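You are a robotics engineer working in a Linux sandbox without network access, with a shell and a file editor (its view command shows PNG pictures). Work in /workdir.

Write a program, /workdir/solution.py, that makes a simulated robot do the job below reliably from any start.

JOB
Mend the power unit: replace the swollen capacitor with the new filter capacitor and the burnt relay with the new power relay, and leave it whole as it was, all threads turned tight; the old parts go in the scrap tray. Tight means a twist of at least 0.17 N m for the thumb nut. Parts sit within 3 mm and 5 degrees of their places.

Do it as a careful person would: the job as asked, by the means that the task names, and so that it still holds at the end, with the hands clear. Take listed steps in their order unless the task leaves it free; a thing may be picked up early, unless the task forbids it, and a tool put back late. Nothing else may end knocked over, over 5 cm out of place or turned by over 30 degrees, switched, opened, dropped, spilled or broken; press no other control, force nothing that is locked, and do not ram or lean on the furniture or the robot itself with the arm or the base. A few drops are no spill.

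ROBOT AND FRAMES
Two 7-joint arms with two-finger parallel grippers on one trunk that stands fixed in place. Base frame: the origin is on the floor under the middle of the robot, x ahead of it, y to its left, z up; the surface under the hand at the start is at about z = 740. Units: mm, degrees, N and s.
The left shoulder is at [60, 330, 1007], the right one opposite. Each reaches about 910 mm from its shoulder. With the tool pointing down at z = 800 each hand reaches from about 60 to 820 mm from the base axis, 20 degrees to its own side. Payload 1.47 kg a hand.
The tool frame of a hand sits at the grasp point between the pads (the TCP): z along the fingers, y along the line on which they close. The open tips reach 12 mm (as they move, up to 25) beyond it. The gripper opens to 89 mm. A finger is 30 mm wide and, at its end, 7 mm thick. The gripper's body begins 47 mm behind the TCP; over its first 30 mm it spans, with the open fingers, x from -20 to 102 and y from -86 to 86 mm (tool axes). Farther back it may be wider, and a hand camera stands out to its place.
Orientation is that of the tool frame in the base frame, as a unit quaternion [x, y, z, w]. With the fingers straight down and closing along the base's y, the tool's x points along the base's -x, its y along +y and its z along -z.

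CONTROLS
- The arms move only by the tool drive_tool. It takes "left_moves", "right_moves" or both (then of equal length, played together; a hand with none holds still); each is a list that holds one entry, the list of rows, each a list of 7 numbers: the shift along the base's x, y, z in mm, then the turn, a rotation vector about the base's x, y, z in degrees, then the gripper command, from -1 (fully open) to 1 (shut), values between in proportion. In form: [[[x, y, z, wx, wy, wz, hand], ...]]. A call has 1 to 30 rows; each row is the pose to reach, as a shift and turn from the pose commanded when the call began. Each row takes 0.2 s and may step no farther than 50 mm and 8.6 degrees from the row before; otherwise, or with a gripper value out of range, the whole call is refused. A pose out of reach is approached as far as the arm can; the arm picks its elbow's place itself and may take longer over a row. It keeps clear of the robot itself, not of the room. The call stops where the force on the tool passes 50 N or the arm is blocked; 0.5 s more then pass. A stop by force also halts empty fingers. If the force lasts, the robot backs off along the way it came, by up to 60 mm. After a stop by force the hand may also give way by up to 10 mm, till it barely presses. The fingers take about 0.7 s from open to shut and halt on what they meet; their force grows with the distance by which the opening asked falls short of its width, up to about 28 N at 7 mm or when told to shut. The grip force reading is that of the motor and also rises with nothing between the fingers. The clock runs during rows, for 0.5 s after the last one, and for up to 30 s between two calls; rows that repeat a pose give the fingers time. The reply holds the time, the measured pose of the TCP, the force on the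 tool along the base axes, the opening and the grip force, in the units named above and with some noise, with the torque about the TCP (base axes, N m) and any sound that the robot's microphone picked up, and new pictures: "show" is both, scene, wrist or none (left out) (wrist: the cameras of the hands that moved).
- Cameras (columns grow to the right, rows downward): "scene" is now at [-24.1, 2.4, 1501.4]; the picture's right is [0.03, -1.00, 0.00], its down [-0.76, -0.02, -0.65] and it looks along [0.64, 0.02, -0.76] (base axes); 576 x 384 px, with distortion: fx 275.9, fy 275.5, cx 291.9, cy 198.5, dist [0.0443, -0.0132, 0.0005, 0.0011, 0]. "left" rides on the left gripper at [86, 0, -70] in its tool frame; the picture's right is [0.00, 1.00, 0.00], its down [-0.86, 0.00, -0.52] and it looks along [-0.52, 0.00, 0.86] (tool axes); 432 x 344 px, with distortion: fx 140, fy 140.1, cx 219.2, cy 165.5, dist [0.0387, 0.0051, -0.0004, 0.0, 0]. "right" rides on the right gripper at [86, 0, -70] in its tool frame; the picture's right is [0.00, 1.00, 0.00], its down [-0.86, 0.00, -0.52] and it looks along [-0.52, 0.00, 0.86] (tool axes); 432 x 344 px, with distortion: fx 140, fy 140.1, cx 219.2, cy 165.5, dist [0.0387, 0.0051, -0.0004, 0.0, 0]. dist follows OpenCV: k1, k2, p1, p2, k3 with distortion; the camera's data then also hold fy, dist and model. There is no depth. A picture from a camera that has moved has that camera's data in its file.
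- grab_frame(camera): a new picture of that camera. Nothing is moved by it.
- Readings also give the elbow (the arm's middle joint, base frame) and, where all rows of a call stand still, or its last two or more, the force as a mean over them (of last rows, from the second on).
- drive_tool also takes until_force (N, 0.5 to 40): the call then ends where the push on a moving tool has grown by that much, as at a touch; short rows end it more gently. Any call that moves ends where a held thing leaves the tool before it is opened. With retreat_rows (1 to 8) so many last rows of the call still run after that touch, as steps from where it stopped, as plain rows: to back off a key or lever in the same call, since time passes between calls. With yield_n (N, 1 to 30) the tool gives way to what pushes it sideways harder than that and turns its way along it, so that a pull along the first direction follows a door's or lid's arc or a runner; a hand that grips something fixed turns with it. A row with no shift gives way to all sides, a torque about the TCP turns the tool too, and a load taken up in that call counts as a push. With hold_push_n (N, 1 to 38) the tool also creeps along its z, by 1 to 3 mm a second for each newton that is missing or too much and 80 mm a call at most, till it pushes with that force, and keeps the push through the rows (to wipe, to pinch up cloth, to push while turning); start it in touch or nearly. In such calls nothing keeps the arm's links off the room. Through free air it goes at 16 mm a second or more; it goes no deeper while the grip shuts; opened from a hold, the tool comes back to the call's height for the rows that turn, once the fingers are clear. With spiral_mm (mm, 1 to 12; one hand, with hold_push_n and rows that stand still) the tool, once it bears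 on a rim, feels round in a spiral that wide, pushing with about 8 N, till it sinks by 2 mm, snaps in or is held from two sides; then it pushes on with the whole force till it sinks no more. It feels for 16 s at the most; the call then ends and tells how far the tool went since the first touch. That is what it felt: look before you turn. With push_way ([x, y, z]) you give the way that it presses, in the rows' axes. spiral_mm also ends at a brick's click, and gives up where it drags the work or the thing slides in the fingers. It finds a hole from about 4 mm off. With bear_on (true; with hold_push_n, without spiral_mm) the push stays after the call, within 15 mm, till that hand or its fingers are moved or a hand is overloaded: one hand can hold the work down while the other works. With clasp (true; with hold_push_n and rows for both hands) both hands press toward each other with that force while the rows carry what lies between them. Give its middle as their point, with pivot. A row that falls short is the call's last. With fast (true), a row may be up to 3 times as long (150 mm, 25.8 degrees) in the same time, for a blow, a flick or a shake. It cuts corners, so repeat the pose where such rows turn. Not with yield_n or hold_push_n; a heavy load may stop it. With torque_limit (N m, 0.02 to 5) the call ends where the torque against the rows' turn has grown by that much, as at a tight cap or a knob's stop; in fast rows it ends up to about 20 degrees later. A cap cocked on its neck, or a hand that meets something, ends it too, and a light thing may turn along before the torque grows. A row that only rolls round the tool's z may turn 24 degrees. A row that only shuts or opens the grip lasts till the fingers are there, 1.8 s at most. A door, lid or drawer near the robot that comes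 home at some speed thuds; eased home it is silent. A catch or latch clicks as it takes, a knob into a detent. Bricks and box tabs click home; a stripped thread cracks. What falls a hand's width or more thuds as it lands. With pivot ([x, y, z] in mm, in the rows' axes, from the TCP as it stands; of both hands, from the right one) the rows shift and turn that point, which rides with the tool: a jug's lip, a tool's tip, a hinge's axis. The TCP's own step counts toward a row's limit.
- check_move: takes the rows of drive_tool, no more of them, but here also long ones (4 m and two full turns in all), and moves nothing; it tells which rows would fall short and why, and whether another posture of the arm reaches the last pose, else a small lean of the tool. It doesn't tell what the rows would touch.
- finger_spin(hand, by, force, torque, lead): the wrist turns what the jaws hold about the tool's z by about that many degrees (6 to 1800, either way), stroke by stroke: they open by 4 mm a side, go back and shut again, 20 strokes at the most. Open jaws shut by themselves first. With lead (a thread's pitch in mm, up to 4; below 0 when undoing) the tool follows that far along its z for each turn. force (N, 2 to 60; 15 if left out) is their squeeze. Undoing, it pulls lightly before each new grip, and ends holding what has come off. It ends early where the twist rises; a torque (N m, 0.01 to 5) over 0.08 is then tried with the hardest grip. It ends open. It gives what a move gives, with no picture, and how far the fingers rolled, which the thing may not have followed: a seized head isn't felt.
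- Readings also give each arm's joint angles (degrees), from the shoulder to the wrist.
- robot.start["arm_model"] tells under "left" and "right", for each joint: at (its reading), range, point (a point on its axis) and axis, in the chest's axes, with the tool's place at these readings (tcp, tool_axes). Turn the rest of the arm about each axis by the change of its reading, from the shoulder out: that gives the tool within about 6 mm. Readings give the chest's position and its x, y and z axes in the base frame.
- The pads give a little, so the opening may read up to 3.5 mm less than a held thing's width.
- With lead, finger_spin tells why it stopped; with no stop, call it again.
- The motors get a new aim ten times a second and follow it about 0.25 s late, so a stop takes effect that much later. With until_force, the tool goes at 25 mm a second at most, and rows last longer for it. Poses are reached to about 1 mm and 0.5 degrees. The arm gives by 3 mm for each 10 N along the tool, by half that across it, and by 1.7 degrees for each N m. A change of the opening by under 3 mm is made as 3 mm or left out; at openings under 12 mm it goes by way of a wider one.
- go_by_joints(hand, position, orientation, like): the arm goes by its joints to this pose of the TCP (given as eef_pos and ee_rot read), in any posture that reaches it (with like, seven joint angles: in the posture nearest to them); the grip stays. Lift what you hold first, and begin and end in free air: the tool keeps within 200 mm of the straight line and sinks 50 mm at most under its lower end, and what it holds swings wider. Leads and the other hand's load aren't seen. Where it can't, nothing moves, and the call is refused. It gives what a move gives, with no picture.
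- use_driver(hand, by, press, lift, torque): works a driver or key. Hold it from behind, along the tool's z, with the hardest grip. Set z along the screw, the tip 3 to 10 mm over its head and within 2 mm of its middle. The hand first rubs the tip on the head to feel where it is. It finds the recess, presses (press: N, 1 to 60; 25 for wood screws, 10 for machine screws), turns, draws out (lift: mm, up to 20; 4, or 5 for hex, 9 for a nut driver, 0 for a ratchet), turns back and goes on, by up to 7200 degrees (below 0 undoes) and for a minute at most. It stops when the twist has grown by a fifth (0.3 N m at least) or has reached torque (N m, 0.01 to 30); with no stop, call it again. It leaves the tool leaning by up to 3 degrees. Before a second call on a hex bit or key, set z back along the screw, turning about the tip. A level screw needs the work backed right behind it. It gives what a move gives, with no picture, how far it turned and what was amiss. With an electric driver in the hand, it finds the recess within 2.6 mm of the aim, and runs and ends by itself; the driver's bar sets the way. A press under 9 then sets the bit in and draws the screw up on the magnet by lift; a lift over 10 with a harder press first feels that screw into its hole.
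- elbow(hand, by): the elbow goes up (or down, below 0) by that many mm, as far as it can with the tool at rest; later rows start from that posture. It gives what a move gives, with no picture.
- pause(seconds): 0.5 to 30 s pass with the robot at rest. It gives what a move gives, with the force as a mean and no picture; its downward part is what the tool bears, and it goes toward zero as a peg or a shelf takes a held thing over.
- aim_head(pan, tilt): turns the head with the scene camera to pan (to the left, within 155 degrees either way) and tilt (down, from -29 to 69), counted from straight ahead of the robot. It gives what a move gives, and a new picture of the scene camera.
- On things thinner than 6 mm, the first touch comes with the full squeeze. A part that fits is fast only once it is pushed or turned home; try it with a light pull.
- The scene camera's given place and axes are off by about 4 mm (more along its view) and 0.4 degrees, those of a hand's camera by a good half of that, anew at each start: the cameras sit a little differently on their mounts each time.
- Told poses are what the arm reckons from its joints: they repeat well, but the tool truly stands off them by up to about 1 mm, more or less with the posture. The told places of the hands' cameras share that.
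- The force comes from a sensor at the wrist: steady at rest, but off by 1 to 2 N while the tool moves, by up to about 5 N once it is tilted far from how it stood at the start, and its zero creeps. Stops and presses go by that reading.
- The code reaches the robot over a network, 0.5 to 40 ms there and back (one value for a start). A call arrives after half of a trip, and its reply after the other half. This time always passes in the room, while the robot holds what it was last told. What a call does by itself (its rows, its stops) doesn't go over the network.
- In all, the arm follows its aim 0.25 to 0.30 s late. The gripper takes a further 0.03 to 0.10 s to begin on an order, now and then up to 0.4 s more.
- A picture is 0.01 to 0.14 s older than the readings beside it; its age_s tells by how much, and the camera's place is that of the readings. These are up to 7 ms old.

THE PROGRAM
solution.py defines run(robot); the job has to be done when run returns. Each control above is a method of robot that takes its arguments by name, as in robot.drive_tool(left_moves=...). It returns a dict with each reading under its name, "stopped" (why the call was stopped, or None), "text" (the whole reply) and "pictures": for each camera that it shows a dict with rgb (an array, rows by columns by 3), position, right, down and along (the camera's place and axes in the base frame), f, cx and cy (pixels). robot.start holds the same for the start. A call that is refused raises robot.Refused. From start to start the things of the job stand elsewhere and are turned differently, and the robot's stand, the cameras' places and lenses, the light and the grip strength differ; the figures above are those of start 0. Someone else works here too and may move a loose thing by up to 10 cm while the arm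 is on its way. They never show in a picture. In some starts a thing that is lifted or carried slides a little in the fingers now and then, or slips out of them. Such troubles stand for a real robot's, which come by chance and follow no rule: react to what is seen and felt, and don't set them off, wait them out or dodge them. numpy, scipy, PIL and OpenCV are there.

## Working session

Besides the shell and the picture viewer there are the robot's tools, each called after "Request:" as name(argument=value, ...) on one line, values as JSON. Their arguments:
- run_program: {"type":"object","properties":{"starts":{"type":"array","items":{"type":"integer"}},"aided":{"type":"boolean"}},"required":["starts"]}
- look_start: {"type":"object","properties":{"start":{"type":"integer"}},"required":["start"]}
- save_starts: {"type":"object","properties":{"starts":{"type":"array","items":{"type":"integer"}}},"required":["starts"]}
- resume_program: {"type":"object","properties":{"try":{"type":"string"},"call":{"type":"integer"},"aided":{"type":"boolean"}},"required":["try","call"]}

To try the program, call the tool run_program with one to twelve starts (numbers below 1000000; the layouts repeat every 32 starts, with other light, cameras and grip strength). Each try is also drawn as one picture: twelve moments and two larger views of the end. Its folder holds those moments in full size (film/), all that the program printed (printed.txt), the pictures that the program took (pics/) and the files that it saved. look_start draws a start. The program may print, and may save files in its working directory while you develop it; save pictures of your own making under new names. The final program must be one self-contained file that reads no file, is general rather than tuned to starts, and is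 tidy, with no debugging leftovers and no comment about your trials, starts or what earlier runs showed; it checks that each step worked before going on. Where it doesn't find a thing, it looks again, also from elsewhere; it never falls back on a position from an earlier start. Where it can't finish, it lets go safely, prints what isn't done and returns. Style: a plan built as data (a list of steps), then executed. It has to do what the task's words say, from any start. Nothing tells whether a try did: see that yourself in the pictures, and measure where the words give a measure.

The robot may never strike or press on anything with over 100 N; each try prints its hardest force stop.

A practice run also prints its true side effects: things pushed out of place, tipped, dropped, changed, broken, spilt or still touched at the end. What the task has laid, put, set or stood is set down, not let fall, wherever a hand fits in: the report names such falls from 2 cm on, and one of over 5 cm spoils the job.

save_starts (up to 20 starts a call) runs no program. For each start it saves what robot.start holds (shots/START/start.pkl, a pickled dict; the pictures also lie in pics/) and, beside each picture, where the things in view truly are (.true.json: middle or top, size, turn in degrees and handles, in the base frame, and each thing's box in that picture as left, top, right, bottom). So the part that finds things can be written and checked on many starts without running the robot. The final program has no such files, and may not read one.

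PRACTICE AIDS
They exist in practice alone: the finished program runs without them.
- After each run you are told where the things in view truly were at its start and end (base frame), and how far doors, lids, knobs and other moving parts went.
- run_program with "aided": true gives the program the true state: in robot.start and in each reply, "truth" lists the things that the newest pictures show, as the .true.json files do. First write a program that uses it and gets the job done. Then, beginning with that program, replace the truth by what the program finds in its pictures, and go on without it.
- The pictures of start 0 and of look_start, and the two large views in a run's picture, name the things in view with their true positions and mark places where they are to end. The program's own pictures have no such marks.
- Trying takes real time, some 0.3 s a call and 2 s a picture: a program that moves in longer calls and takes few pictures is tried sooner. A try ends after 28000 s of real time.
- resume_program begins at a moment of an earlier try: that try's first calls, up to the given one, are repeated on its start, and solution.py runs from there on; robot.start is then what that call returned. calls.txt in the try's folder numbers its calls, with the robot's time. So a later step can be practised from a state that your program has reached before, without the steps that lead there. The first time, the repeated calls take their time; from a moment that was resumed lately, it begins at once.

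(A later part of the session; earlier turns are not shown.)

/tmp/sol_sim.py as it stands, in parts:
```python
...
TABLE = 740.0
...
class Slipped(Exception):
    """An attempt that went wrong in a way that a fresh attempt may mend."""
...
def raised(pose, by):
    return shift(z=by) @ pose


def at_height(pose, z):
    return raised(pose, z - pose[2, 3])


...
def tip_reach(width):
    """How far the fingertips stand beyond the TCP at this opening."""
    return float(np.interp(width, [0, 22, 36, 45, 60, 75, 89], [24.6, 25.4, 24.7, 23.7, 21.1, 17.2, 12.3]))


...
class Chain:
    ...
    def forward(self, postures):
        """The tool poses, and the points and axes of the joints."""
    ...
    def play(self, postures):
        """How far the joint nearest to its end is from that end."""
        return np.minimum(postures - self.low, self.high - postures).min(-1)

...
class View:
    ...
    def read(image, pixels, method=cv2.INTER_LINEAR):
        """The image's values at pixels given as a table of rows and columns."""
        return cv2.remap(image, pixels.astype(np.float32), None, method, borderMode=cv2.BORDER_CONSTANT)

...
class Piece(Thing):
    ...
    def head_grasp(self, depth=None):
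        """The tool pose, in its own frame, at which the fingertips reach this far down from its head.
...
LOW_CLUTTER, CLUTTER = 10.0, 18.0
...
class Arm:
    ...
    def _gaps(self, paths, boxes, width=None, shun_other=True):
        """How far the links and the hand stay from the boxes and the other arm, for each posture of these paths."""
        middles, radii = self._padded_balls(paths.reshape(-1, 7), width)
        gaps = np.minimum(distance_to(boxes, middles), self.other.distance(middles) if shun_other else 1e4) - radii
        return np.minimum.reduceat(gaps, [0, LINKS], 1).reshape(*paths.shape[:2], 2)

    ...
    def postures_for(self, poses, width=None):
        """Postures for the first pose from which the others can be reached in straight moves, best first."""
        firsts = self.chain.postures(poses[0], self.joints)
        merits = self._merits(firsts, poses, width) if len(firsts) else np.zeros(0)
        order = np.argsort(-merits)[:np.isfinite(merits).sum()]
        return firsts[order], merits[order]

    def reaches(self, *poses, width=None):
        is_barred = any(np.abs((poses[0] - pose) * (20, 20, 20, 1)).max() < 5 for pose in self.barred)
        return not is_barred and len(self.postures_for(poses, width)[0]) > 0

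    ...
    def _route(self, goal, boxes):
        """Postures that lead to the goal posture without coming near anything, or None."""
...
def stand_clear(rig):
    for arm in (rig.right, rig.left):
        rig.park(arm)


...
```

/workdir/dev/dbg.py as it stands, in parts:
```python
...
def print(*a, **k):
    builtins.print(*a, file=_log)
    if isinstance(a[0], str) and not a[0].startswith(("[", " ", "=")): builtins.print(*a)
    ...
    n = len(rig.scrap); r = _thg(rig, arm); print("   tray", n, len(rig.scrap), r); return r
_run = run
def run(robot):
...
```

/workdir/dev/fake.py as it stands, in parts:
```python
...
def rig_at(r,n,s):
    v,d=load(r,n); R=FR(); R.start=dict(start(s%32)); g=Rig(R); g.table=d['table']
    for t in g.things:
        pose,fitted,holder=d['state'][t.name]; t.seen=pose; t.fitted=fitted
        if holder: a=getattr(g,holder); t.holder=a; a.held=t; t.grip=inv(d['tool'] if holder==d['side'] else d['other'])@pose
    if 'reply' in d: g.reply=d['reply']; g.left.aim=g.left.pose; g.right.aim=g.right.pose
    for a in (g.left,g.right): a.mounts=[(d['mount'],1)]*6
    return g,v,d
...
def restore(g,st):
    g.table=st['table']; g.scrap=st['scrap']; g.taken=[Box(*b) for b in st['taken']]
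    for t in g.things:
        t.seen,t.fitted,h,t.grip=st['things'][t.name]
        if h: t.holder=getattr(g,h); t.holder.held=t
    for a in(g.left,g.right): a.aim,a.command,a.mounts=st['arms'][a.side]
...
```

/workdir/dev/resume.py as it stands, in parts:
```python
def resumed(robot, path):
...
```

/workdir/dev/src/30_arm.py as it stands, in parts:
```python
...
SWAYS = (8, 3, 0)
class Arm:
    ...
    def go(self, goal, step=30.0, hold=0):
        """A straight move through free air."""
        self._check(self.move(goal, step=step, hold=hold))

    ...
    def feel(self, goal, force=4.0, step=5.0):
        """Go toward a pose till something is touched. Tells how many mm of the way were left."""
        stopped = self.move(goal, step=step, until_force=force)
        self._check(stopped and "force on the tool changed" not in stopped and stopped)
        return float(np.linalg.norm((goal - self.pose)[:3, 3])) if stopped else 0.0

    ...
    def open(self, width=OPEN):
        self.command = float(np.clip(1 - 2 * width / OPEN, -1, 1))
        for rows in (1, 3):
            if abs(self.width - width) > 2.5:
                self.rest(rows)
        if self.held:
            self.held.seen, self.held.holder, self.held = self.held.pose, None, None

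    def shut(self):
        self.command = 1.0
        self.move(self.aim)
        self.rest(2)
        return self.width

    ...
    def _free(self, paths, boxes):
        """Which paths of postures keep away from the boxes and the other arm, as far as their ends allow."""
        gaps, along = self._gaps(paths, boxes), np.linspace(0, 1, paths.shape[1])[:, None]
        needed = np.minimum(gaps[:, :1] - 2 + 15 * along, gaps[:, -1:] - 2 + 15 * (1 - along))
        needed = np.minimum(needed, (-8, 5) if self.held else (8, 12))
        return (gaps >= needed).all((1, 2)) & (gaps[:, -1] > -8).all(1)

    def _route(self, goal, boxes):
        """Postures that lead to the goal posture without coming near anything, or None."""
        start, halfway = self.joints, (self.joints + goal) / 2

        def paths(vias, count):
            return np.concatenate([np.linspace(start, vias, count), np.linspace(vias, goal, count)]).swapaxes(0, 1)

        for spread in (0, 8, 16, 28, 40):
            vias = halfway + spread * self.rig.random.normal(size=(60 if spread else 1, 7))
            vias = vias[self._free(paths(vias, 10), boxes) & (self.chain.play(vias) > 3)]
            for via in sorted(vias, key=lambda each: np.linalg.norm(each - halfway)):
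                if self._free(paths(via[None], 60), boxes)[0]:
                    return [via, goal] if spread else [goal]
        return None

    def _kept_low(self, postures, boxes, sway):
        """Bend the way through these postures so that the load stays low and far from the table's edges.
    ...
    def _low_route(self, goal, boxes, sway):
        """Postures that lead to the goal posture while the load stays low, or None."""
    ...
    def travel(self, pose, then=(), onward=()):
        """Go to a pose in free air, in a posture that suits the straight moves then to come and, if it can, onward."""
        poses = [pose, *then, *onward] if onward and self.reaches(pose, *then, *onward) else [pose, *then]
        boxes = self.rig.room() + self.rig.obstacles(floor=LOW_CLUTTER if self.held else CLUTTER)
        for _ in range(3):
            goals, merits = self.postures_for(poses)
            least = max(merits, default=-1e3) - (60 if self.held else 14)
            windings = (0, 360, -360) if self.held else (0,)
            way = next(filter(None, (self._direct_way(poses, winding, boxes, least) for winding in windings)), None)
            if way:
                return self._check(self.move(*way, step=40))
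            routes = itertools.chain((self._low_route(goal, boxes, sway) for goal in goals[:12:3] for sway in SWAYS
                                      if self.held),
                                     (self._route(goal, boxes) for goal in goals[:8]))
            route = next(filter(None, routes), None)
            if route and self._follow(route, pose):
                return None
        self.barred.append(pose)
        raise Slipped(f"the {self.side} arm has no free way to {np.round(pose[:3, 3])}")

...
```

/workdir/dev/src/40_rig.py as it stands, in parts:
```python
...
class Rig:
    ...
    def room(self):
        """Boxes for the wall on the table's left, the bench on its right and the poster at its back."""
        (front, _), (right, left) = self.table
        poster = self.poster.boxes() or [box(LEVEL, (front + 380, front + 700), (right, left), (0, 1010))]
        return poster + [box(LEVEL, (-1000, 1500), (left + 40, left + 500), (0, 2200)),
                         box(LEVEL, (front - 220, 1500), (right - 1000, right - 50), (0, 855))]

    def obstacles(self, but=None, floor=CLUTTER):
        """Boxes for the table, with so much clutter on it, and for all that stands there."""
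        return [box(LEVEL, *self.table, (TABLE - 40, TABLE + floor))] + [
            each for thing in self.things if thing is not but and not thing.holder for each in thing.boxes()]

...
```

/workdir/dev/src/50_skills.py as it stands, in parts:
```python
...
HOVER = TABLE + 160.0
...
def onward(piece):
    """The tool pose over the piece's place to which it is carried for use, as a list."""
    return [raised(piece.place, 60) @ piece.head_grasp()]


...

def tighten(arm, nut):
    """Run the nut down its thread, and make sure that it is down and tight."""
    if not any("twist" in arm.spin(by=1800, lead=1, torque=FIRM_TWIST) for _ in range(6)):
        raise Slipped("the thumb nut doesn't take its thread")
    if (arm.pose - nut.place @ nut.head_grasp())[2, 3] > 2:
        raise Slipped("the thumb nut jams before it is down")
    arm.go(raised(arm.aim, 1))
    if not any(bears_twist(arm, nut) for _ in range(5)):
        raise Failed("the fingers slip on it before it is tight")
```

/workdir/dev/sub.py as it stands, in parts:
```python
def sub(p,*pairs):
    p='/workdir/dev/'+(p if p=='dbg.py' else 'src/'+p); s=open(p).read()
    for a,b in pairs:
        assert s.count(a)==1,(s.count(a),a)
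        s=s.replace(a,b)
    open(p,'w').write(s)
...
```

```bash
cd /workdir; cat dev/fake.py; cat dev/simall.sh; sed -n 1,140p dev/sim.py; sed -n 115,125p runs/057_start354/calls.txt | cut -c1-420
```

```text
from show import *
class FR:
    class Refused(Exception): pass
def rig_at(r,n,s):
    v,d=load(r,n); R=FR(); R.start=dict(start(s%32)); g=Rig(R); g.table=d['table']
    for t in g.things:
        pose,fitted,holder=d['state'][t.name]; t.seen=pose; t.fitted=fitted
        if holder: a=getattr(g,holder); t.holder=a; a.held=t; t.grip=inv(d['tool'] if holder==d['side'] else d['other'])@pose
    if 'reply' in d: g.reply=d['reply']; g.left.aim=g.left.pose; g.right.aim=g.right.pose
    for a in (g.left,g.right): a.mounts=[(d['mount'],1)]*6
    return g,v,d
def why(arm,*poses,width=None):
    f=arm.chain.postures(poses[0],arm.joints); way=[p for a,b in zip(poses,poses[1:]) for p in poses_between(a,b,25,10)]
    P=arm.chain.follow(f,[poses[0]]+way); room=arm.rig.room(); hand=arm.balls(width)
    for q in P[::4]:
        m,r=arm.chain.balls(q,hand); r=r+arm.LINK_MARGIN*(np.arange(len(r))<10); G=np.array([(distance_to([b],m)-r).min(0) for b in room]); k=np.unravel_index(G.argmin(),G.shape)
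        print(np.round(q[-1]),'play %.0f gap %.0f box %d ball %d'%(arm.chain.play(q).min(),G.min(),k[0],k[1]))
def restore(g,st):
    g.table=st['table']; g.scrap=st['scrap']; g.taken=[Box(*b) for b in st['taken']]
    for t in g.things:
        t.seen,t.fitted,h,t.grip=st['things'][t.name]
        if h: t.holder=getattr(g,h); t.holder.held=t
    for a in(g.left,g.right): a.aim,a.command,a.mounts=st['arms'][a.side]
def rig_from(r,name):
    st=pickle.load(open(f'{rundir(r)}/{name}.pkl','rb')); s=int(rundir(r).split('start')[-1]); R=FR(); R.start=dict(start(s%32)); g=Rig(R); g.reply=st['reply']; restore(g,st)
    g.overview=[load(r,n)[0] for n in st['overview']]; return g
#!/bin/bash
# usage: simall.sh "listA" "listB" [chance seed]
cd /workdir; timeout 570 python3 dev/sim.py "$1" $3 $4 > /tmp/s1.txt 2>&1 & timeout 570 python3 dev/sim.py "$2" $3 $4 > /tmp/s2.txt 2>&1; wait
cat /tmp/s1.txt /tmp/s2.txt | grep -v "is mended" | uniq | sed "s/('find the unit, the tra', 'left', 'room', 'travel'): -\?[0-9]//; s/  */ /g" | grep -v "HITS {}" | tr '\n' ' ' | sed 's/--- /\n/g' | cut -c1-${W:-420}
"""Offline kinematic sim: vision = truth, contacts stubbed. usage: sim.py starts [drop chance] [seed] [v]"""
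import os; os.environ["OMP_NUM_THREADS"]=os.environ["OPENBLAS_NUM_THREADS"]="1"
import sys, glob, pickle, json, time, traceback
exec(compile("".join(open(f).read() for f in sorted(glob.glob('/workdir/dev/src/*.py'))), "sol", "exec"))
open('/tmp/sol_sim.py','w').write("".join(open(f).read() for f in sorted(glob.glob('/workdir/dev/src/*.py'))))
np.set_printoptions(precision=0, suppress=True, linewidth=200)
LAY=pickle.load(open('/workdir/dev/layouts.pkl','rb'))
V=False
class Dummy:
    def __init__(s,sim,tool): s.sim,s.tool=sim,tool
    def shows(s,name,pts):
        pts=np.array(pts,float); pts[...,2]=TABLE+3
        return np.where(distance_to(s.sim.holder,pts)>3,1.0,-1.0)
class Sim:
    class Refused(Exception): pass
    def __init__(s,n,chance,seed):
        s.start=pickle.load(open(f'/workdir/shots/{n}/start.pkl','rb')); s.n=n; s.chance=chance; s.rnd=np.random.default_rng([n,seed])
        s.ch={a:Chain(s.start,a) for a in("left","right")}; s.q={a:np.array(s.start[a+"_joint angles"]) for a in s.ch}; s.w={a:88.7 for a in s.ch}
        s.t=0; s.calls=0; s.events=[]; s.hits={}; s.carry=[]; s.where=""
        T={t['name']:t for f in glob.glob(f'/workdir/shots/{n}/pics/*.true.json') for t in json.load(open(f))['things']}
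        h=T.get('spares holder'); s.holder=[box(flat(*h['centre'][:2],yaw=h['yaw']),(-36,36),(-62,62),(0,5))] if h else []
        if n==25: LAY[n,'poster']=flat(832,-30,yaw=6)
        if n==10: LAY[n,'poster']=flat(850,60)
        for k,nm,z,h in (('cap','filter capacitor',755,14),('relay','power relay',753,11)):
            t=T[nm]; yaw=t['yaw']
            if k=='cap' and abs(wrap(heading(-LAY[n,k][:3,2])-yaw))>40: yaw=heading(-LAY[n,k][:3,2])
            LAY[n,k]=flat(*t['centre'][:2],z,yaw)@turn(y=-90)@shift(z=-h)
        u=T['power unit']['centre'] if 'power unit' in T else LAY[n,'unit'][:3,3]; tr=T.get('scrap tray')
        s.world={"power unit":flat(*u[:2]),"scrap tray":flat(*tr['centre'][:2],yaw=tr['yaw']) if tr else LAY[n,'tray'],"poster":LAY[n,'poster'],"filter capacitor":LAY[n,'cap'],"power relay":LAY[n,'relay']}
        s.intray=set(); s.counted=set(); s.lost=set()
        for a in s.ch:
            p=shift(*s.start[a+"_eef_pos"]); p[:3,:3]=Rot.from_quat(s.start[a+"_ee_rot"]).as_matrix()
            s.q[a]=s.ch[a].follow(s.q[a],[p]*3)[0,-1]
    def reply(s,stopped=None):
        r=dict(stopped=stopped,time_s=s.t); s.calls+=1
        for a in s.ch:
            p=s.ch[a].forward(s.q[a])[0][0]
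            r.update({a+"_eef_pos":p[:3,3],a+"_ee_rot":Rot.from_matrix(p[:3,:3]).as_quat(),a+"_joint angles":s.q[a],a+"_width":s.w[a],a+"_force":np.zeros(3),a+"_ft_torque":np.zeros(3),a+"_gripper_force":0})
        return r
    def true(s,t): return t.pose if t.holder or t.fitted else s.world.get(t.name)
    def passed(s,a,path):
        arm=getattr(s.rig,a); g=s.rig
        if not g.table: return
        hand=arm.balls(); m,r=arm.chain.balls(path,hand)
        B={"table":[box(LEVEL,*g.table,(600,TABLE))],"room":g.room()[1:],"holder":s.holder}
        for t in g.things:
            p=s.true(t)
            if p is not None and not t.holder and t.name not in s.intray|s.lost: B[t.name]=[Box(p@b,h) for b,h in t.bounds]
        fr=sys._getframe(); names=[]
        while fr: names.append(fr.f_code.co_name); fr=fr.f_back
        if "travel" in names or "withdraw" in names:
            for k,b in B.items():
                gap=(distance_to(b,m)-r).min()
                if gap<1: key=(s.where,a,k,"travel" if "travel" in names else "withdraw"); s.hits[key]=min(s.hits.get(key,9),round(gap))
        if arm.held and len(path)>1:
            tools=arm.chain.forward(path)[0]; mid=(tools@arm.held.grip@arm.held.bounds[0].pose)[:,:3,3]
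            d=np.linalg.norm(np.diff(mid,axis=0),axis=1)
            s.carry+=[(arm.held.name,x,p[2]-TABLE,g.inland(p)) for x,p in zip(d,mid[1:])]
            if "travel" in names and s.rnd.random()<s.chance*d.sum()/300 and not s.dropped.get(a):
                s.drop(a,arm.held,mid[s.rnd.choice(len(d),p=d/d.sum())+1])
    dropped={}
    def drop(s,a,piece,mid):
        g=s.rig; high=max(mid[2]-TABLE-piece.width/2,3); s.w[a]=0
        others=[Box(s.true(t)@b,h) for t in g.things if t is not piece and not t.holder and s.true(t) is not None and t.name not in s.intray|s.lost for b,h in t.bounds]
        way=turn(z=s.rnd.uniform(0,360))[:3,0]*high*(0.3 if piece.name=="guard" else 0.9)*s.rnd.exponential()
        rest=piece.rests[s.rnd.choice(len(piece.rests),p=[.15,.2,.65] if piece.pins else [.45,.35,.2] if piece.is_round else [.7,.05,.15,.1])]
        if piece.pins and abs(rest[2,2])<.5: rest=rest@turn(z=s.rnd.uniform(0,360) if piece.is_round else 90*s.rnd.integers(4))
        pose=turn(z=s.rnd.uniform(0,360))@rest; pose=shift(*-carry(pose,piece.bounds[0].pose[:3,3])[:2])@pose
        pts=np.array(list(itertools.product(*[np.linspace(-h,h,5) for h in piece.bounds[0].half])))
        if piece.is_round: pts[:,:2]*=np.minimum(1,piece.width/2/np.maximum(np.linalg.norm(pts[:,:2],axis=1,keepdims=True),1e-6))
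        pts=carry(pose@piece.bounds[0].pose,pts)
        def free(xy): return distance_to(others,pts+(*xy,TABLE)).min()>0
        xy=mid[:2].copy()
        while not free(xy): xy+=unit_vector(xy-g.unit.middle[:2]+s.rnd.normal(size=2))*2
        for _ in range(int(np.linalg.norm(way)/2)):
            if free(xy+2*unit_vector(way[:2])): xy+=2*unit_vector(way[:2])
        s.world[piece.name]=shift(*xy,TABLE)@pose
        if g.inland(xy)<0: s.lost.add(piece.name)
        s.events.append(f"DROP {piece.name} h{high:.0f} -> rel {xy-g.unit.middle[:2]} up {rest[2,:3]}"+" FLOOR"*(piece.name in s.lost))
        if V: print("   ",s.events[-1])
    def drive_tool(s,left_moves=None,right_moves=None,**o):
        a="left" if left_moves else "right"; rows=np.array((left_moves or right_moves)[0]); arm=getattr(s.rig,a); aim=arm.aim; poses=[]
        st=np.diff(np.vstack([np.zeros(7),rows]),axis=0)
        assert len(rows)<=30 and np.linalg.norm(st[:,:3],axis=1).max()<50, "row too long"
        for r in rows:
            p=turn(*r[3:6])@aim; p[:3,3]=aim[:3,3]+r[:3]; poses.append(p)
        for p,q in zip([aim]+poses,poses): assert np.linalg.norm(rotvec(q@inv(p)))<8.6,"turn too long"
        path=s.ch[a].follow(s.q[a],[x for p,q in zip([aim]+poses,poses) for x in poses_between(p,q,12,4)])[0]; s.t+=0.2*len(rows)+0.5
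        if s.ch[a].play(path).min()<=0:
            s.events.append(f"REACH {s.where} {a}"); return s.reply("out of reach")
        s.passed(a,np.vstack([s.q[a],path])); s.q[a]=path[-1]; w=(1-rows[-1,6])*OPEN/2
        if w<1:
            if s.w[a]>1 or not arm.held:
                tip=carry(poses[-1],(0,0,12)); w=0
                for t in s.rig.pieces.values():
                    p=s.true(t)
                    if p is not None and t.name not in s.intray|s.lost and (t is arm.held or (not arm.held and distance_to([Box(p@t.bounds[0].pose,t.bounds[0].half)],tip)<16 and not(t.fitted and t.name=="guard" and s.rig.pieces["thumb nut"].fitted) and not (t.pins and t.fitted and s.rig.pieces["guard"].fitted))): w=t.width
            else: w=0
        s.w[a]=w
        return s.reply()
    def go_by_joints(s,hand,position,orientation,like):
        p=shift(*position); p[:3,:3]=Rot.from_quat(orientation).as_matrix()
        q=s.ch[hand].follow(np.array(like),[p]*3)[0,-1]
        if s.ch[hand].play(q)<=0: raise s.Refused()
        s.t+=1+np.abs(q-s.q[hand]).max()/40; s.passed(hand,np.linspace(s.q[hand],q,6)); s.q[hand]=q; return s.reply()
    def finger_spin(s,hand,**o): s.t+=60; return s.reply("come off twist")
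def _look(a): a.rig.robot.t+=1; a.rig.robot.calls+=2; a.rig.robot.looks+=1; return Dummy(a.rig.robot,a.pose)
Arm.look=_look
def _spot(g,t,views,near=None):
    s=g.robot
    if t.pose is not None: t.recalled=t.pose
    t.seen=None if t.name in s.intray|s.lost else s.world.get(t.name)
    return t.seen is not None
Rig.held_pose=lambda g,p,*v:p.pose; Rig.regrip=lambda *a:None; Rig.spot=_spot; trace=lambda shape,pose,*a,**k:pose; Rig.refine_by_sockets=lambda g,v:None
def read_key(g,part,views):
    if len(views)==1 and (not part.is_round or g.robot.rnd.random()<.6): return False
    part.grip=part.grip@turn(z=g.robot.rnd.uniform(0,360) if part.is_round else 90*g.robot.rnd.integers(4)); return True
_open=Arm.open
def _open2(a,*x):
    p=a.held; _open(a,*x); s=a.rig.robot
    if p:
        s.world[p.name]=p.seen
        if p.pins and not p.is_new and distance_to([box(s.world["scrap tray"],(-65,65),(-50,50),(0,60))],p.middle)<0: s.intray.add(p.name)
Arm.open=_open2
def _feel(a,goal,force=4,step=5):
    n=sys._getframe(1).f_code.co_name; left={"set_down":16,"drag_clear":10}.get(n,0)
    a._check(a.move(raised(goal,left),step=step)); return left
Arm.feel=_feel
_dc=drag_clear
def drag_clear(g,piece):
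    s=g.robot; s.events.append("drag "+piece.name); mv=Arm.move
    if V: print("   drag from",piece.middle-g.unit.middle)
    def mv2(a,*goals,**o):
        if "hold_push_n" in o: s.world[piece.name]=shift(*(goals[-1]-a.aim)[:2,3]*.8)@s.world[piece.name]
        return mv(a,*goals,**o)
    Arm.move=mv2
    try: _dc(g,piece)
    finally: Arm.move=mv
def tray_has_gained(g,arm):
    s=g.robot
115 341.8 s drive_tool
116 342.6 s drive_tool
117 342.6 s grab_frame
118 345.0 s go_by_joints
119 346.2 s go_by_joints
120 347.6 s go_by_joints
121 350.4 s drive_tool
122 351.1 s drive_tool
123 352.4 s drive_tool
124 353.7 s go_by_joints
125 355.0 s go_by_joints
```

```bash
cd /workdir/dev; cat > /tmp/r1.py <<'EOF'
import sys; sys.path.insert(0,'/workdir/dev')
from fake import *
np.set_printoptions(precision=0,suppress=True,linewidth=200)
for run,n,s in (('057_start354',11,354),('057_start360',15,360)):
    g,v,d=rig_at(run,n,s); restore(g,d['full'])
    part=g.pieces['filter capacitor']; r=g.right
    print('right at',r.pose[:3,3],r.joints,'left',g.left.pose[:3,3],g.left.joints)
    pose=part.pose@part.head_grasp(-15); then=[part.pose@part.head_grasp(21)]; on=onward(part)
    poses=[pose,*then,*on] if r.reaches(pose,*then,*on) else [pose,*then]
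    print(len(poses),pose[:3,3],pose[:3,2]*100,pose[:3,0]*100)
    goals,merits=r.postures_for(poses)
    boxes=g.room()+g.obstacles(floor=CLUTTER)
    for goal,m in list(zip(goals,merits))[:8]:
        route=r._route(goal,boxes)
        print(goal,round(m),route and [np.round(x) for x in route[:-1]], r._gaps(goal[None,None],boxes).ravel())
        if route:
            P=np.vstack([np.linspace(a,b,10) for a,b in zip([r.joints]+route,route)]); T=r.chain.forward(P)[0][:,:3,3]; print('     min',T.min(0),'max',T.max(0))
EOF
python3 /tmp/r1.py
```

```text
right at [ 440. -268. 1060.] [  69.  -30.  -47.  119.  -22.   83. -151.] left [568. 177. 794.] [  3.  32.   2. 105.  38.  58.  50.]
2 [545. 104. 830.] [-14.  84. -53.] [-98.  -3.  22.]
[ 30.  40.  -3.  97.  80.  57. 156.] 98 [] [67. 16.]
     min [ 440. -268.  830.] max [ 545.  104. 1064.]
[ 30.  40.  -3.  97.  80.  57. 156.] 98 [] [67. 16.]
     min [ 440. -268.  830.] max [ 545.  104. 1064.]
[ 26.  40.   3.  98.  77.  54. 157.] 98 [] [67. 16.]
     min [ 440. -268.  830.] max [ 545.  104. 1065.]
[ 34.  40.  -8.  97.  82.  59. 156.] 97 [] [67. 16.]
     min [ 440. -268.  830.] max [ 545.  104. 1063.]
[ 39.  41. -14.  97.  85.  62. 156.] 96 [] [67. 16.]
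     min [ 438. -268.  830.] max [ 545.  104. 1061.]
[ 39.  41. -14.  97.  85.  62. 156.] 96 [] [67. 16.]
     min [ 438. -268.  830.] max [ 545.  104. 1061.]
[ -25.   74.   69.  103.  -14.   25. -152.] 96 [array([  49.,   -3.,   35.,  110.,  -13.,   96., -165.])] [59. 16.]
     min [ 153. -268.  813.] max [ 545.  144. 1091.]
[ 21.  40.   8.  98.  74.  52. 158.] 96 [] [67. 16.]
     min [ 440. -268.  830.] max [ 545.  104. 1067.]
right at [ 440. -273. 1060.] [  70.  -31.  -48.  119.  -22.   83. -150.] left [569. 172. 814.] [ 12.  31.  -8. 104.  43.  64.  48.]
2 [545.  99. 851.] [-14.  84. -52.] [-97.  -1.  24.]
[ -26.   72.   70.  104.  -11.   26. -151.] 97 [array([   5.,    4.,   43.,  118.,   22.,   28., -119.])] [78. 16.]
     min [ 440. -272.  851.] max [ 545.  122. 1094.]
[ 26.  37.   1.  99.  77.  56. 160.] 96 [] [87. 16.]
     min [ 440. -272.  851.] max [ 545.   99. 1066.]
[ 30.  37.  -4.  99.  79.  58. 159.] 95 [] [87. 16.]
     min [ 440. -272.  851.] max [ 545.   99. 1065.]
[ 32.  37.  -6.  99.  80.  59. 159.] 95 [] [87. 16.]
     min [ 440. -272.  851.] max [ 545.   99. 1065.]
[ 35.  37. -10.  99.  82.  61. 159.] 94 [] [87. 16.]
     min [ 439. -272.  851.] max [ 545.   99. 1063.]
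[ 22.  37.   7.  99.  74.  53. 160.] 94 [] [87. 16.]
     min [ 440. -272.  851.] max [ 545.   99. 1068.]
[ 39.  38. -15.  98.  84.  63. 159.] 93 [] [87. 16.]
     min [ 438. -272.  851.] max [ 545.   99. 1062.]
[ 21.  37.   8.  99.  74.  53. 160.] 93 [] [87. 16.]
     min [ 440. -272.  851.] max [ 545.   99. 1068.]
```

```bash
cd /workdir/dev; cp -r src src_v11; cat > /tmp/e.py <<'EOF'
from sub import *
sub('30_arm.py',
('''    def _route(self, goal, boxes):
        """Postures that lead to the goal posture without coming near anything, or None."""
''','''    def _route(self, goal, boxes, spread):
        """Postures that lead to the goal posture, with a detour of this spread, and come near nothing; or None."""
'''),
('''        for spread in (0, 8, 16, 28, 40):
            vias = halfway + spread * self.rig.random.normal(size=(60 if spread else 1, 7))
            vias = vias[self._free(paths(vias, 10), boxes) & (self.chain.play(vias) > 3)]
            for via in sorted(vias, key=lambda each: np.linalg.norm(each - halfway)):
                if self._free(paths(via[None], 60), boxes)[0]:
                    return [via, goal] if spread else [goal]
        return None
''','''        vias = halfway + spread * self.rig.random.normal(size=(60 if spread else 1, 7))
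        is_high = self.chain.forward(vias)[0][:, 2, 3] > TABLE + 40
        vias = vias[self._free(paths(vias, 10), boxes) & (self.chain.play(vias) > 3) & is_high]
        for via in sorted(vias, key=lambda each: np.linalg.norm(each - halfway)):
            if self._free(paths(via[None], 60), boxes)[0]:
                return [via, goal] if spread else [goal]
        return None
'''),
('''            routes = itertools.chain((self._low_route(goal, boxes, sway) for goal in goals[:12:3] for sway in SWAYS
                                      if self.held),
                                     (self._route(goal, boxes) for goal in goals[:8]))
''','''            detours = sorted(itertools.product(zip(goals[:8], merits), (0, 8, 16, 28, 40)),
                             key=lambda each: 0.6 * each[1] - each[0][1])
            routes = itertools.chain((self._low_route(goal, boxes, sway) for goal in goals[:12:3] for sway in SWAYS
                                      if self.held),
                                     (self._route(goal, boxes, spread) for (goal, _), spread in detours))
'''))
sub('50_skills.py',
('''def tighten(arm, nut):
''','''def height_over_seat(arm, nut, grasp):
    """Touch the nut's top with shut fingers, and tell how far it stands over its seat. Ends open at the grasp."""
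    on_top = raised(grasp, nut.depth + tip_reach(0) - tip_reach(nut.width))
    arm.go(raised(on_top, 12))
    arm.shut()
    short = arm.feel(raised(on_top, -5), force=3, step=2)
    arm.go(raised(on_top, 12))
    arm.open(nut.width + 16)
    arm.go(grasp, step=8)
    return short - 5


def tighten(arm, nut):
'''),
('''    if (arm.pose - nut.place @ nut.head_grasp())[2, 3] > 2:
        raise Slipped("the thumb nut jams before it is down")
    arm.go(raised(arm.aim, 1))
''','''    if height_over_seat(arm, nut, at_height(arm.aim, (nut.place @ nut.head_grasp())[2, 3] + 1)) > 2.5:
        raise Slipped("the thumb nut jams before it is down")
'''))
EOF
PYTHONPATH=. python3 /tmp/e.py; grep -n "head_grasp())\[2" src/*.py; cd ..; for d in runs/05[457]_*; do echo -n "$(basename $d): "; grep -h "tight test" $d/log.txt | cut -c1-150 | tr '\n' ' '; echo; done
```

```text
src/50_skills.py:437:    if height_over_seat(arm, nut, at_height(arm.aim, (nut.place @ nut.head_grasp())[2, 3] + 1)) > 2.5:
054_start321:    tight test stopped in row 3 (left hand): the torque grew by the amount  [  30. -120.   10.] [-50. -70. -80.] 
054_start329:    tight test stopped in row 3 (left hand): the torque grew by the amount  [ 50. 140.  40.] [ 30.  90. -50.] 
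054_start336:    tight test stopped in row 3 (left hand): the torque grew by the amount  [  0. 130.   0.] [-70.   0. -40.] 
055_start323:    tight test stopped in row 3 (left hand): the torque grew by the amount  [ 30. -30. 110.] [ 50. -60. -40.] 
055_start325:    tight test stopped in row 3 (left hand): the torque grew by the amount  [-40.  10.  50.] [ 20. -80.  80.] 
055_start330:    tight test stopped in row 3 (left hand): the torque grew by the amount  [ 50.  30. -20.] [-40. -70. -70.] 
055_start331:    tight test stopped in row 2 (left hand): the torque grew by the amount  [-90. -80.  20.] [ 70. -50. -50.] 
055_start333:    tight test stopped in row 3 (left hand): the torque grew by the amount  [-80. -30. -30.] [-120.  -70.  -90.] 
055_start335:    tight test stopped in row 10 (left hand): the torque grew by the amount [ -60. -160.  -20.] [-20.  10. -10.] 
055_start338:    tight test stopped in row 3 (left hand): the torque grew by the amount  [-10.  70.   0.] [ -10.    0. -110.] 
055_start341:    tight test stopped in row 3 (left hand): the torque grew by the amount  [210.  90.  50.] [170.  40. -90.] 
055_start342:    tight test stopped in row 2 (left hand): the torque grew by the amount  [-100.   70.   50.] [  10.   40. -130.] 
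055_start345:    tight test stopped in row 3 (left hand): the torque grew by the amount  [110. -90. -30.] [  20.  -10. -100.] 
055_start347: 
055_start349:    tight test stopped in row 2 (left hand): the torque grew by the amount  [ 10. -70.  60.] [ 40. -30. -40.] 
057_start352:    tight test stopped in row 2 (left hand): the torque grew by the amount  [90. 40.  0.] [ 80.  30. -10.] 
057_start354:    tight test stopped in row 2 (left hand): the torque grew by the amount  [220. 130.  20.] [200.  90. -80.] 
057_start356:    tight test stopped in row 3 (left hand): the torque grew by the amount  [-10.  20.  30.] [-120.  -30.  -70.] 
057_start358:    tight test stopped in row 24 (left hand): the torque grew by the amount [-150.  140.   20.] [-20.  60. -40.] 
057_start359:    tight test stopped in row 2 (left hand): the torque grew by the amount  [  0. -60.  10.] [-30.  80. -50.] 
057_start360:    tight test stopped in row 3 (left hand): the torque grew by the amount  [ -60. -160.   10.] [-70. -30. -70.] 
057_start364:    tight test stopped in row 2 (left hand): the torque grew by the amount  [40. 50. 30.] [-20. -10. -80.] 
057_start366:    tight test stopped in row 3 (left hand): the torque grew by the amount  [ 40. 130. -10.] [  50.   60. -100.] 
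057_start369:    tight test stopped in row 2 (left hand): the torque grew by the amount  [90. 20. 40.] [ 80. -20. -60.] 
057_start371: 
057_start372:    tight test stopped in row 3 (left hand): the torque grew by the amount  [160. -10. -30.] [  20. -100. -120.] 
057_start379:    tight test stopped in row 3 (left hand): the torque grew by the amount  [ 80.  20. -20.] [-70. -40. -20.] 
```

```bash
cd /workdir/dev; cat > /tmp/e.py <<'EOF'
from sub import *
sub('50_skills.py',
('''def height_over_seat(arm, nut, grasp):
    """Touch the nut's top with shut fingers, and tell how far it stands over its seat. Ends open at the grasp."""
    on_top''','''def height_over_seat(arm, nut):
    """Touch the nut's top with shut fingers, and tell how far it stands over its seat. They end open round it."""
    grasp = at_height(arm.aim, (nut.place @ nut.head_grasp())[2, 3])
    on_top'''),
('''    if height_over_seat(arm, nut, at_height(arm.aim, (nut.place @ nut.head_grasp())[2, 3] + 1)) > 2.5:
''','''    if height_over_seat(arm, nut) > 2.5:
'''))
EOF
PYTHONPATH=. python3 /tmp/e.py
cat >> dbg.py <<'EOF'
_hos = height_over_seat
def height_over_seat(arm, nut):
    r = _hos(arm, nut); print("   nut over seat %.1f" % r); return r
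EOF
python3 - <<'EOF'
s=open('/workdir/dev/dbg.py').read()
i=s.index('_run = run'); j=s.index('_hos = ')
open('/workdir/dev/dbg.py','w').write(s[:i]+s[j:]+s[i:j])
EOF
cat > x7.py <<'EOF'

def _run(robot):
    rig = resumed(robot, "057_start371/trouble390.pkl")
    nut = rig.pieces["thumb nut"]
    tighten(rig.left, nut)
    for _ in range(3): height_over_seat(rig.left, nut)
    rig.left.go(at_height(rig.left.aim, HOVER), step=15)
    stand_clear(rig)
EOF
cd ..; tail -8 dev/dbg.py; dev/build.sh dev/dbg.py dev/resume.py dev/x7.py; (W=400 dev/simall.sh "range(0,16)" "range(16,32)" > /tmp/sim.out 2>&1 &) ; sed -n 140,200p dev/sim.py
```

```text
_hos = height_over_seat
def height_over_seat(arm, nut):
    r = _hos(arm, nut); print("   nut over seat %.1f" % r); return r
_run = run
def run(robot):
    _D["start"] = {k: v for k, v in robot.start.items() if k != "pictures"}
    try: _run(robot)
    except Exception: print(traceback.format_exc())
    s=g.robot
    if not g.inspect(arm,g.tray,150): raise Slipped("the scrap tray is out of reach")
    new=s.intray-s.counted; s.counted|=new
    for n in new: g.scrap=np.vstack([g.scrap,carry(inv(g.tray.pose),s.world[n][:3,3])+grid((-14,15),(-14,15),0,3).reshape(-1,3)])
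    return bool(new)
def plug(g,part):
    se=Seating(g,part); a=part.holder
    w=20 if part.is_round else 7
    for o in((0,0,-w),(0,0,w),(0,0,0)): a.go(se.tool(8,o))
    a.go(se.tool(0)); se.let_go()
def cover(g,guard):
    se=Seating(g,guard); guard.holder.go(se.tool(0)); se.let_go()
def thread_on_stud(se,step): se.arm.go(se.tool(5))
def tighten(arm,nut): arm.open(nut.width+16)
_la=lay_aside
def lay_aside(g,arm,*a,**k):
    p=arm.held; _la(g,arm,*a,**k)
    if V or not k: g.robot.events.append(f"laid {p.name[:9]}:{p.purpose} {p.middle[:2]-g.unit.middle[:2]}")
_op=offer
def offer(g,part,*a,**k):
    t=g.left.aim; _op(g,part,*a,**k)
    if t is not g.left.aim: g.robot.events.append(f"offer{'' if not k else '2'} {part.middle-g.on_table(0,0)}")
_co=carry_out
def carry_out(g,step):
    s=g.robot; s.where=step.what[:22]; t=time.process_time()
    try: _co(g,step)
    finally:
        if V: print("==",step.what,s.calls,"%.0fs cpu %.1f"%(s.t,time.process_time()-t))
_init=Rig.__init__
def _init2(g,robot): robot.rig=g; _init(g,robot)
Rig.__init__=_init2
_rt=Arm._route
def _rt2(a,*x):
    r=_rt(a,*x)
    if r and a.held: a.rig.robot.events.append(f"HIGHROUTE {a.rig.robot.where} {a.side}")
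    return r
Arm._route=_rt2
def one(n,chance=0,seed=0):
    s=Sim(n,chance,seed); s.looks=0; t=time.process_time()
    print(f"--- start {n} seed {seed}")
    try: run(s)
    except Exception: print(traceback.format_exc()[-900:])
    C=np.array([c[1:] for c in s.carry]+[(.1,50,100)]); risk=C[:,0]@np.exp(-C[:,2]/np.maximum(C[:,1]-12,3)/1.0)/300 if len(C) else 0
    print(f"   calls {s.calls} looks {s.looks} t {s.t:.0f} cpu {time.process_time()-t:.0f} carried {C[:,0].sum():.0f} mean h {C[:,0]@C[:,1]/C[:,0].sum():.0f} max h {C[:,1].max():.0f} least inland {C[:,2].min():.0f} risk {risk:.2f}")
    print("  ","; ".join(s.events)); 
    if s.hits: print("   HITS",s.hits)
    return s
if __name__=="__main__":
    V="v" in sys.argv; args=[a for a in sys.argv[1:] if a!="v"]
    for n in eval(args[0]): one(n,*(eval(a) for a in args[1:])); sys.stdout.flush()
```

Request:
resume_program(try="057_start371", call=390)

```text
start 371: the program ran to its end; ended at 949 s after 40 calls; force stops 0; side effects: none; picture: runs/058_start371/film.png
truly, at the start (base frame, mm): vented guard middle [615.0, 82.0, 795.0], turned -90.0 degrees; filter capacitor middle [483.0, 162.0, 755.0], turned 15.0 degrees; power relay middle [479.0, 73.0, 753.0], turned -54.0 degrees; thumb nut middle [615.0, 82.0, 829.0], turned -90.0 degrees; burnt relay middle [584.0, 82.0, 788.0], turned -90.0 degrees; psu scrap top [543.0, -73.0, 744.0], turned 30.0 degrees; scrap tray middle [543.0, -73.0, 751.0], turned 30.0 degrees; power unit middle [615.0, 130.0, 785.0], turned -90.0 degrees
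truly, at the end (base frame, mm): vented guard middle [613.0, 81.0, 795.0], turned -91.0 degrees; filter capacitor middle [643.0, 80.0, 791.0], turned -91.0 degrees; power relay middle [581.0, 81.0, 788.0], turned -91.0 degrees; thumb nut middle [612.0, 81.0, 829.0], turned 26.0 degrees; swollen capacitor middle [580.0, -87.0, 759.0], turned 122.0 degrees; burnt relay middle [513.0, -88.0, 763.0], turned -60.0 degrees; psu scrap top [544.0, -72.0, 744.0], turned 30.0 degrees; microfibre cloth middle [573.0, -462.0, 853.0], its own corners [[480.0, -364.0, 853.0], [474.0, -550.0, 853.0], [660.0, -557.0, 853.0], [666.0, -371.0, 853.0]], 100% lying open; scrap tray middle [544.0, -72.0, 751.0], turned 30.0 degrees; power unit middle [613.0, 129.0, 785.0], turned -91.0 degrees; spares holder middle [673.0, 331.0, 747.0], turned -101.0 degrees
```

```bash
cd /workdir; cat runs/058_start371/log.txt | cut -c1-200; sleep 240; cat /tmp/sim.out | cut -c1-260
```

```text
[391 899s] finger_spin {'fingers rolled': 1.0, 'strokes': 2} the twist at the wrist rose to the torque asked for z 855.4 w 32.8
[394 902s] shut left 0.0 grip 22.5 [ 0.   0.5 -0.4]
   feel height_over_seat short 5.2
   nut over seat 0.2
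[400 910s] shut left 22.1 grip 27.3 [-0.  -0.3 -0.6]
   tight test stopped in row 3 (left hand): the torque grew by the amount  [-140.  -50.   10.] [-50.  10. -50.]
[406 916s] shut left 0.0 grip 22.1 [-0.1  0.1 -0.6]
   feel height_over_seat short 5.3
   nut over seat 0.3
[413 924s] shut left 0.0 grip 22.6 [ 0.1  0.2 -0.5]
   feel height_over_seat short 5.4
   nut over seat 0.4
[420 932s] shut left 0.0 grip 22.5 [ 0.2  0.2 -0.5]
   feel height_over_seat short 5.3
   nut over seat 0.3

start 0 seed 0  calls 281 looks 29 t 448 cpu 13 carried 2953 mean h 66 max h 141 least inland 85 risk 0.42  offer [100. -30. 55.]; offer [120. 30. 55.] 
start 1 seed 0  calls 290 looks 30 t 450 cpu 17 carried 2756 mean h 69 max h 139 least inland 85 risk 0.52  offer [120. -30. 100.]; offer [120. -30. 100.] 
start 2 seed 0  calls 322 looks 31 t 492 cpu 18 carried 2746 mean h 68 max h 139 least inland 84 risk 0.42  offer [120. 90. 55.]; offer [120. 90. 55.] 
start 3 seed 0  calls 296 looks 30 t 490 cpu 22 carried 3168 mean h 71 max h 137 least inland 83 risk 0.77  offer [120. -30. 100.]; offer [120. -30. 100.] 
start 4 seed 0  calls 301 looks 30 t 468 cpu 17 carried 2884 mean h 69 max h 139 least inland 81 risk 0.54  offer [120. 90. 75.]; offer [120. -30. 100.] 
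start 5 seed 0  calls 311 looks 33 t 505 cpu 19 carried 3231 mean h 68 max h 137 least inland 85 risk 0.71  offer [120. -30. 100.]; laid power rel:move [100. 170.]; offer [120. -30. 100.] 
start 6 seed 0  calls 311 looks 30 t 485 cpu 20 carried 2818 mean h 69 max h 139 least inland 55 risk 0.62  offer [120. -30. 75.]; offer [120. -30. 75.] 
start 7 seed 0  calls 299 looks 31 t 466 cpu 17 carried 3110 mean h 65 max h 139 least inland 85 risk 0.47  offer [120. -30. 100.]; offer [120. 30. 75.] 
start 8 seed 0  calls 298 looks 31 t 458 cpu 17 carried 2720 mean h 70 max h 139 least inland 85 risk 0.57  offer [120. -30. 100.]; offer [120. -30. 100.] 
start 9 seed 0  calls 291 looks 31 t 477 cpu 19 carried 3068 mean h 68 max h 139 least inland 26 risk 0.65  offer [120. -30. 100.]; offer [120. -30. 100.] 
start 10 seed 0  calls 347 looks 33 t 525 cpu 27 carried 4078 mean h 173 max h 666 least inland 85 risk 2.76  laid filter ca:move [-140. 170.]; offer [120. 90. 75.]; HIGHROUTE plug in the filter cap right; offer [100. 30. 75.] 
start 11 seed 0  calls 310 looks 30 t 464 cpu 20 carried 2828 mean h 70 max h 139 least inland 44 risk 0.64  offer [100. 30. 75.]; offer [120. -30. 100.]  HITS {0} 
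start 12 seed 0  calls 311 looks 31 t 466 cpu 19 carried 3013 mean h 68 max h 139 least inland 85 risk 0.60  offer [120. -30. 100.]; offer [120. -30. 100.] 
start 13 seed 0  calls 319 looks 35 t 505 cpu 20 carried 3035 mean h 67 max h 139 least inland 58 risk 0.49  laid filter ca:move [ 55. 200.]; offer [100. -30. 55.]; offer2 [120. -90. 55.]; offer [100. -30. 55.] 
start 14 seed 0  calls 293 looks 30 t 440 cpu 19 carried 2990 mean h 69 max h 139 least inland 84 risk 0.60  offer [120. -30. 100.]; offer [120. -30. 100.] 
start 15 seed 0  calls 300 looks 31 t 460 cpu 19 carried 2893 mean h 70 max h 139 least inland 85 risk 0.62  offer [120. -30. 100.]; offer [120. -30. 100.] 
start 16 seed 0  calls 336 looks 32 t 514 cpu 23 carried 3351 mean h 69 max h 139 least inland 70 risk 0.55  offer [120. -30. 55.]; laid power rel:move [-140. 35.]; offer [120. -30. 55.] 
start 17 seed 0  calls 307 looks 30 t 477 cpu 17 carried 3194 mean h 69 max h 139 least inland 85 risk 0.53  offer [120. 90. 75.]; offer [120. -30. 75.] 
start 18 seed 0  calls 299 looks 30 t 459 cpu 17 carried 3131 mean h 66 max h 139 least inland 85 risk 0.51  offer [120. -30. 100.]; offer [120. -30. 100.] 
start 19 seed 0  calls 352 looks 36 t 556 cpu 21 carried 3166 mean h 72 max h 143 least inland 85 risk 0.57  laid filter ca:move [-140. 35.]; offer [120. -30. 75.]; offer2 [120. -90. 55.]; offer [120. 30. 55.] 
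start 20 seed 0  calls 298 looks 31 t 440 cpu 17 carried 3040 mean h 65 max h 136 least inland 85 risk 0.43  offer [120. -30. 100.]; offer [120. 30. 75.] 
start 21 seed 0  calls 296 looks 31 t 446 cpu 16 carried 3077 mean h 68 max h 139 least inland 85 risk 0.51  offer [100. 30. 75.]; offer [100. 30. 75.] 
start 22 seed 0  calls 322 looks 34 t 498 cpu 18 carried 3124 mean h 66 max h 139 least inland 39 risk 0.55  laid filter ca:move [-125. 5.]; offer [120. 90. 75.]; offer [120. -30. 100.]  HITS {0} 
start 23 seed 0  calls 284 looks 29 t 434 cpu 16 carried 2941 mean h 66 max h 139 least inland 85 risk 0.44  offer [120. 90. 75.]; offer [120. 30. 75.] 
start 24 seed 0  calls 307 looks 31 t 493 cpu 19 carried 2899 mean h 69 max h 139 least inland 63 risk 0.65  offer [120. -30. 100.]; offer [120. -30. 75.] 
start 25 seed 0  calls 337 looks 33 t 533 cpu 23 carried 3343 mean h 65 max h 139 least inland 55 risk 0.63  offer [120. -30. 75.]; laid power rel:move [-125. -10.]; offer [120. -30. 75.] 
start 26 seed 0  calls 292 looks 30 t 441 cpu 16 carried 3205 mean h 64 max h 136 least inland 85 risk 0.44  offer [120. -30. 100.]; offer [120. 30. 75.] 
start 27 seed 0  calls 299 looks 29 t 480 cpu 22 carried 3326 mean h 75 max h 137 least inland 84 risk 0.72  offer [120. -30. 100.]; offer [100. -30. 75.] 
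start 28 seed 0  calls 286 looks 30 t 467 cpu 19 carried 2848 mean h 68 max h 139 least inland 55 risk 0.52  offer [120. -30. 75.]; offer [120. -30. 75.] 
start 29 seed 0  calls 318 looks 34 t 504 cpu 22 carried 3281 mean h 65 max h 139 least inland 54 risk 0.53  offer [120. -30. 75.]; laid power rel:move [-140. 25.]; offer [120. -30. 75.] 
start 30 seed 0  calls 301 looks 31 t 488 cpu 20 carried 2937 mean h 67 max h 139 least inland 70 risk 0.56  offer [120. -30. 75.]; offer [120. -30. 75.] 
start 31 seed 0  calls 306 looks 31 t 472 cpu 22 carried 3063 mean h 70 max h 137 least inland 85 risk 0.73  offer [120. -30. 100.]; offer [120. -30. 100.] 
```

```bash
cd /workdir; python3 dev/sim.py "[10]" 0 0 v | cut -c1-200; sed 's#/workdir/dev/src/#/workdir/dev/src_v11/#g' dev/sim.py > /tmp/sim_old.py; python3 /tmp/sim_old.py "[10]" | cut -c1-300
```

```text
--- start 10 seed 0
== find the unit, the tray and the new parts 10 17s cpu 0.3
== take the thumb nut off 31 108s cpu 0.9
== take the guard off 47 129s cpu 1.6
== pull the swollen capacitor 66 159s cpu 0.2
== put the swollen capacitor in the scrap tray 87 181s cpu 1.3
== plug in the filter capacitor 173 305s cpu 11.5
== pull the burnt relay 184 315s cpu 0.1
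== put the burnt relay in the scrap tray 204 335s cpu 1.1
== plug in the power relay 282 442s cpu 3.7
== put the guard back 321 491s cpu 2.6
== screw the thumb nut tight 341 512s cpu 0.9
== take the hands clear 347 525s cpu 0.2
The power unit is mended.
   calls 347 looks 33 t 525 cpu 25 carried 4078 mean h 173 max h 666 least inland 85 risk 2.76
   laid thumb nut:use [-140.  -85.]; laid guard:use [-110. -175.]; laid filter ca:move [-140.  170.]; offer [120.  90.  75.]; HIGHROUTE plug in the filter cap right; offer [100.  30.  75.]
   HITS {('find the unit, the tra', 'left', 'room', 'travel'): 0}
--- start 10 seed 0
The power unit is mended.
   calls 359 looks 32 t 546 cpu 18 carried 2970 mean h 67 max h 139 least inland 85 risk 0.49
   laid filter ca:move [-140.  170.]; offer [120.  90.  75.]; offer [100.  30.  75.]
   HITS {('find the unit, the tra', 'left', 'room', 'travel'): 0}
```

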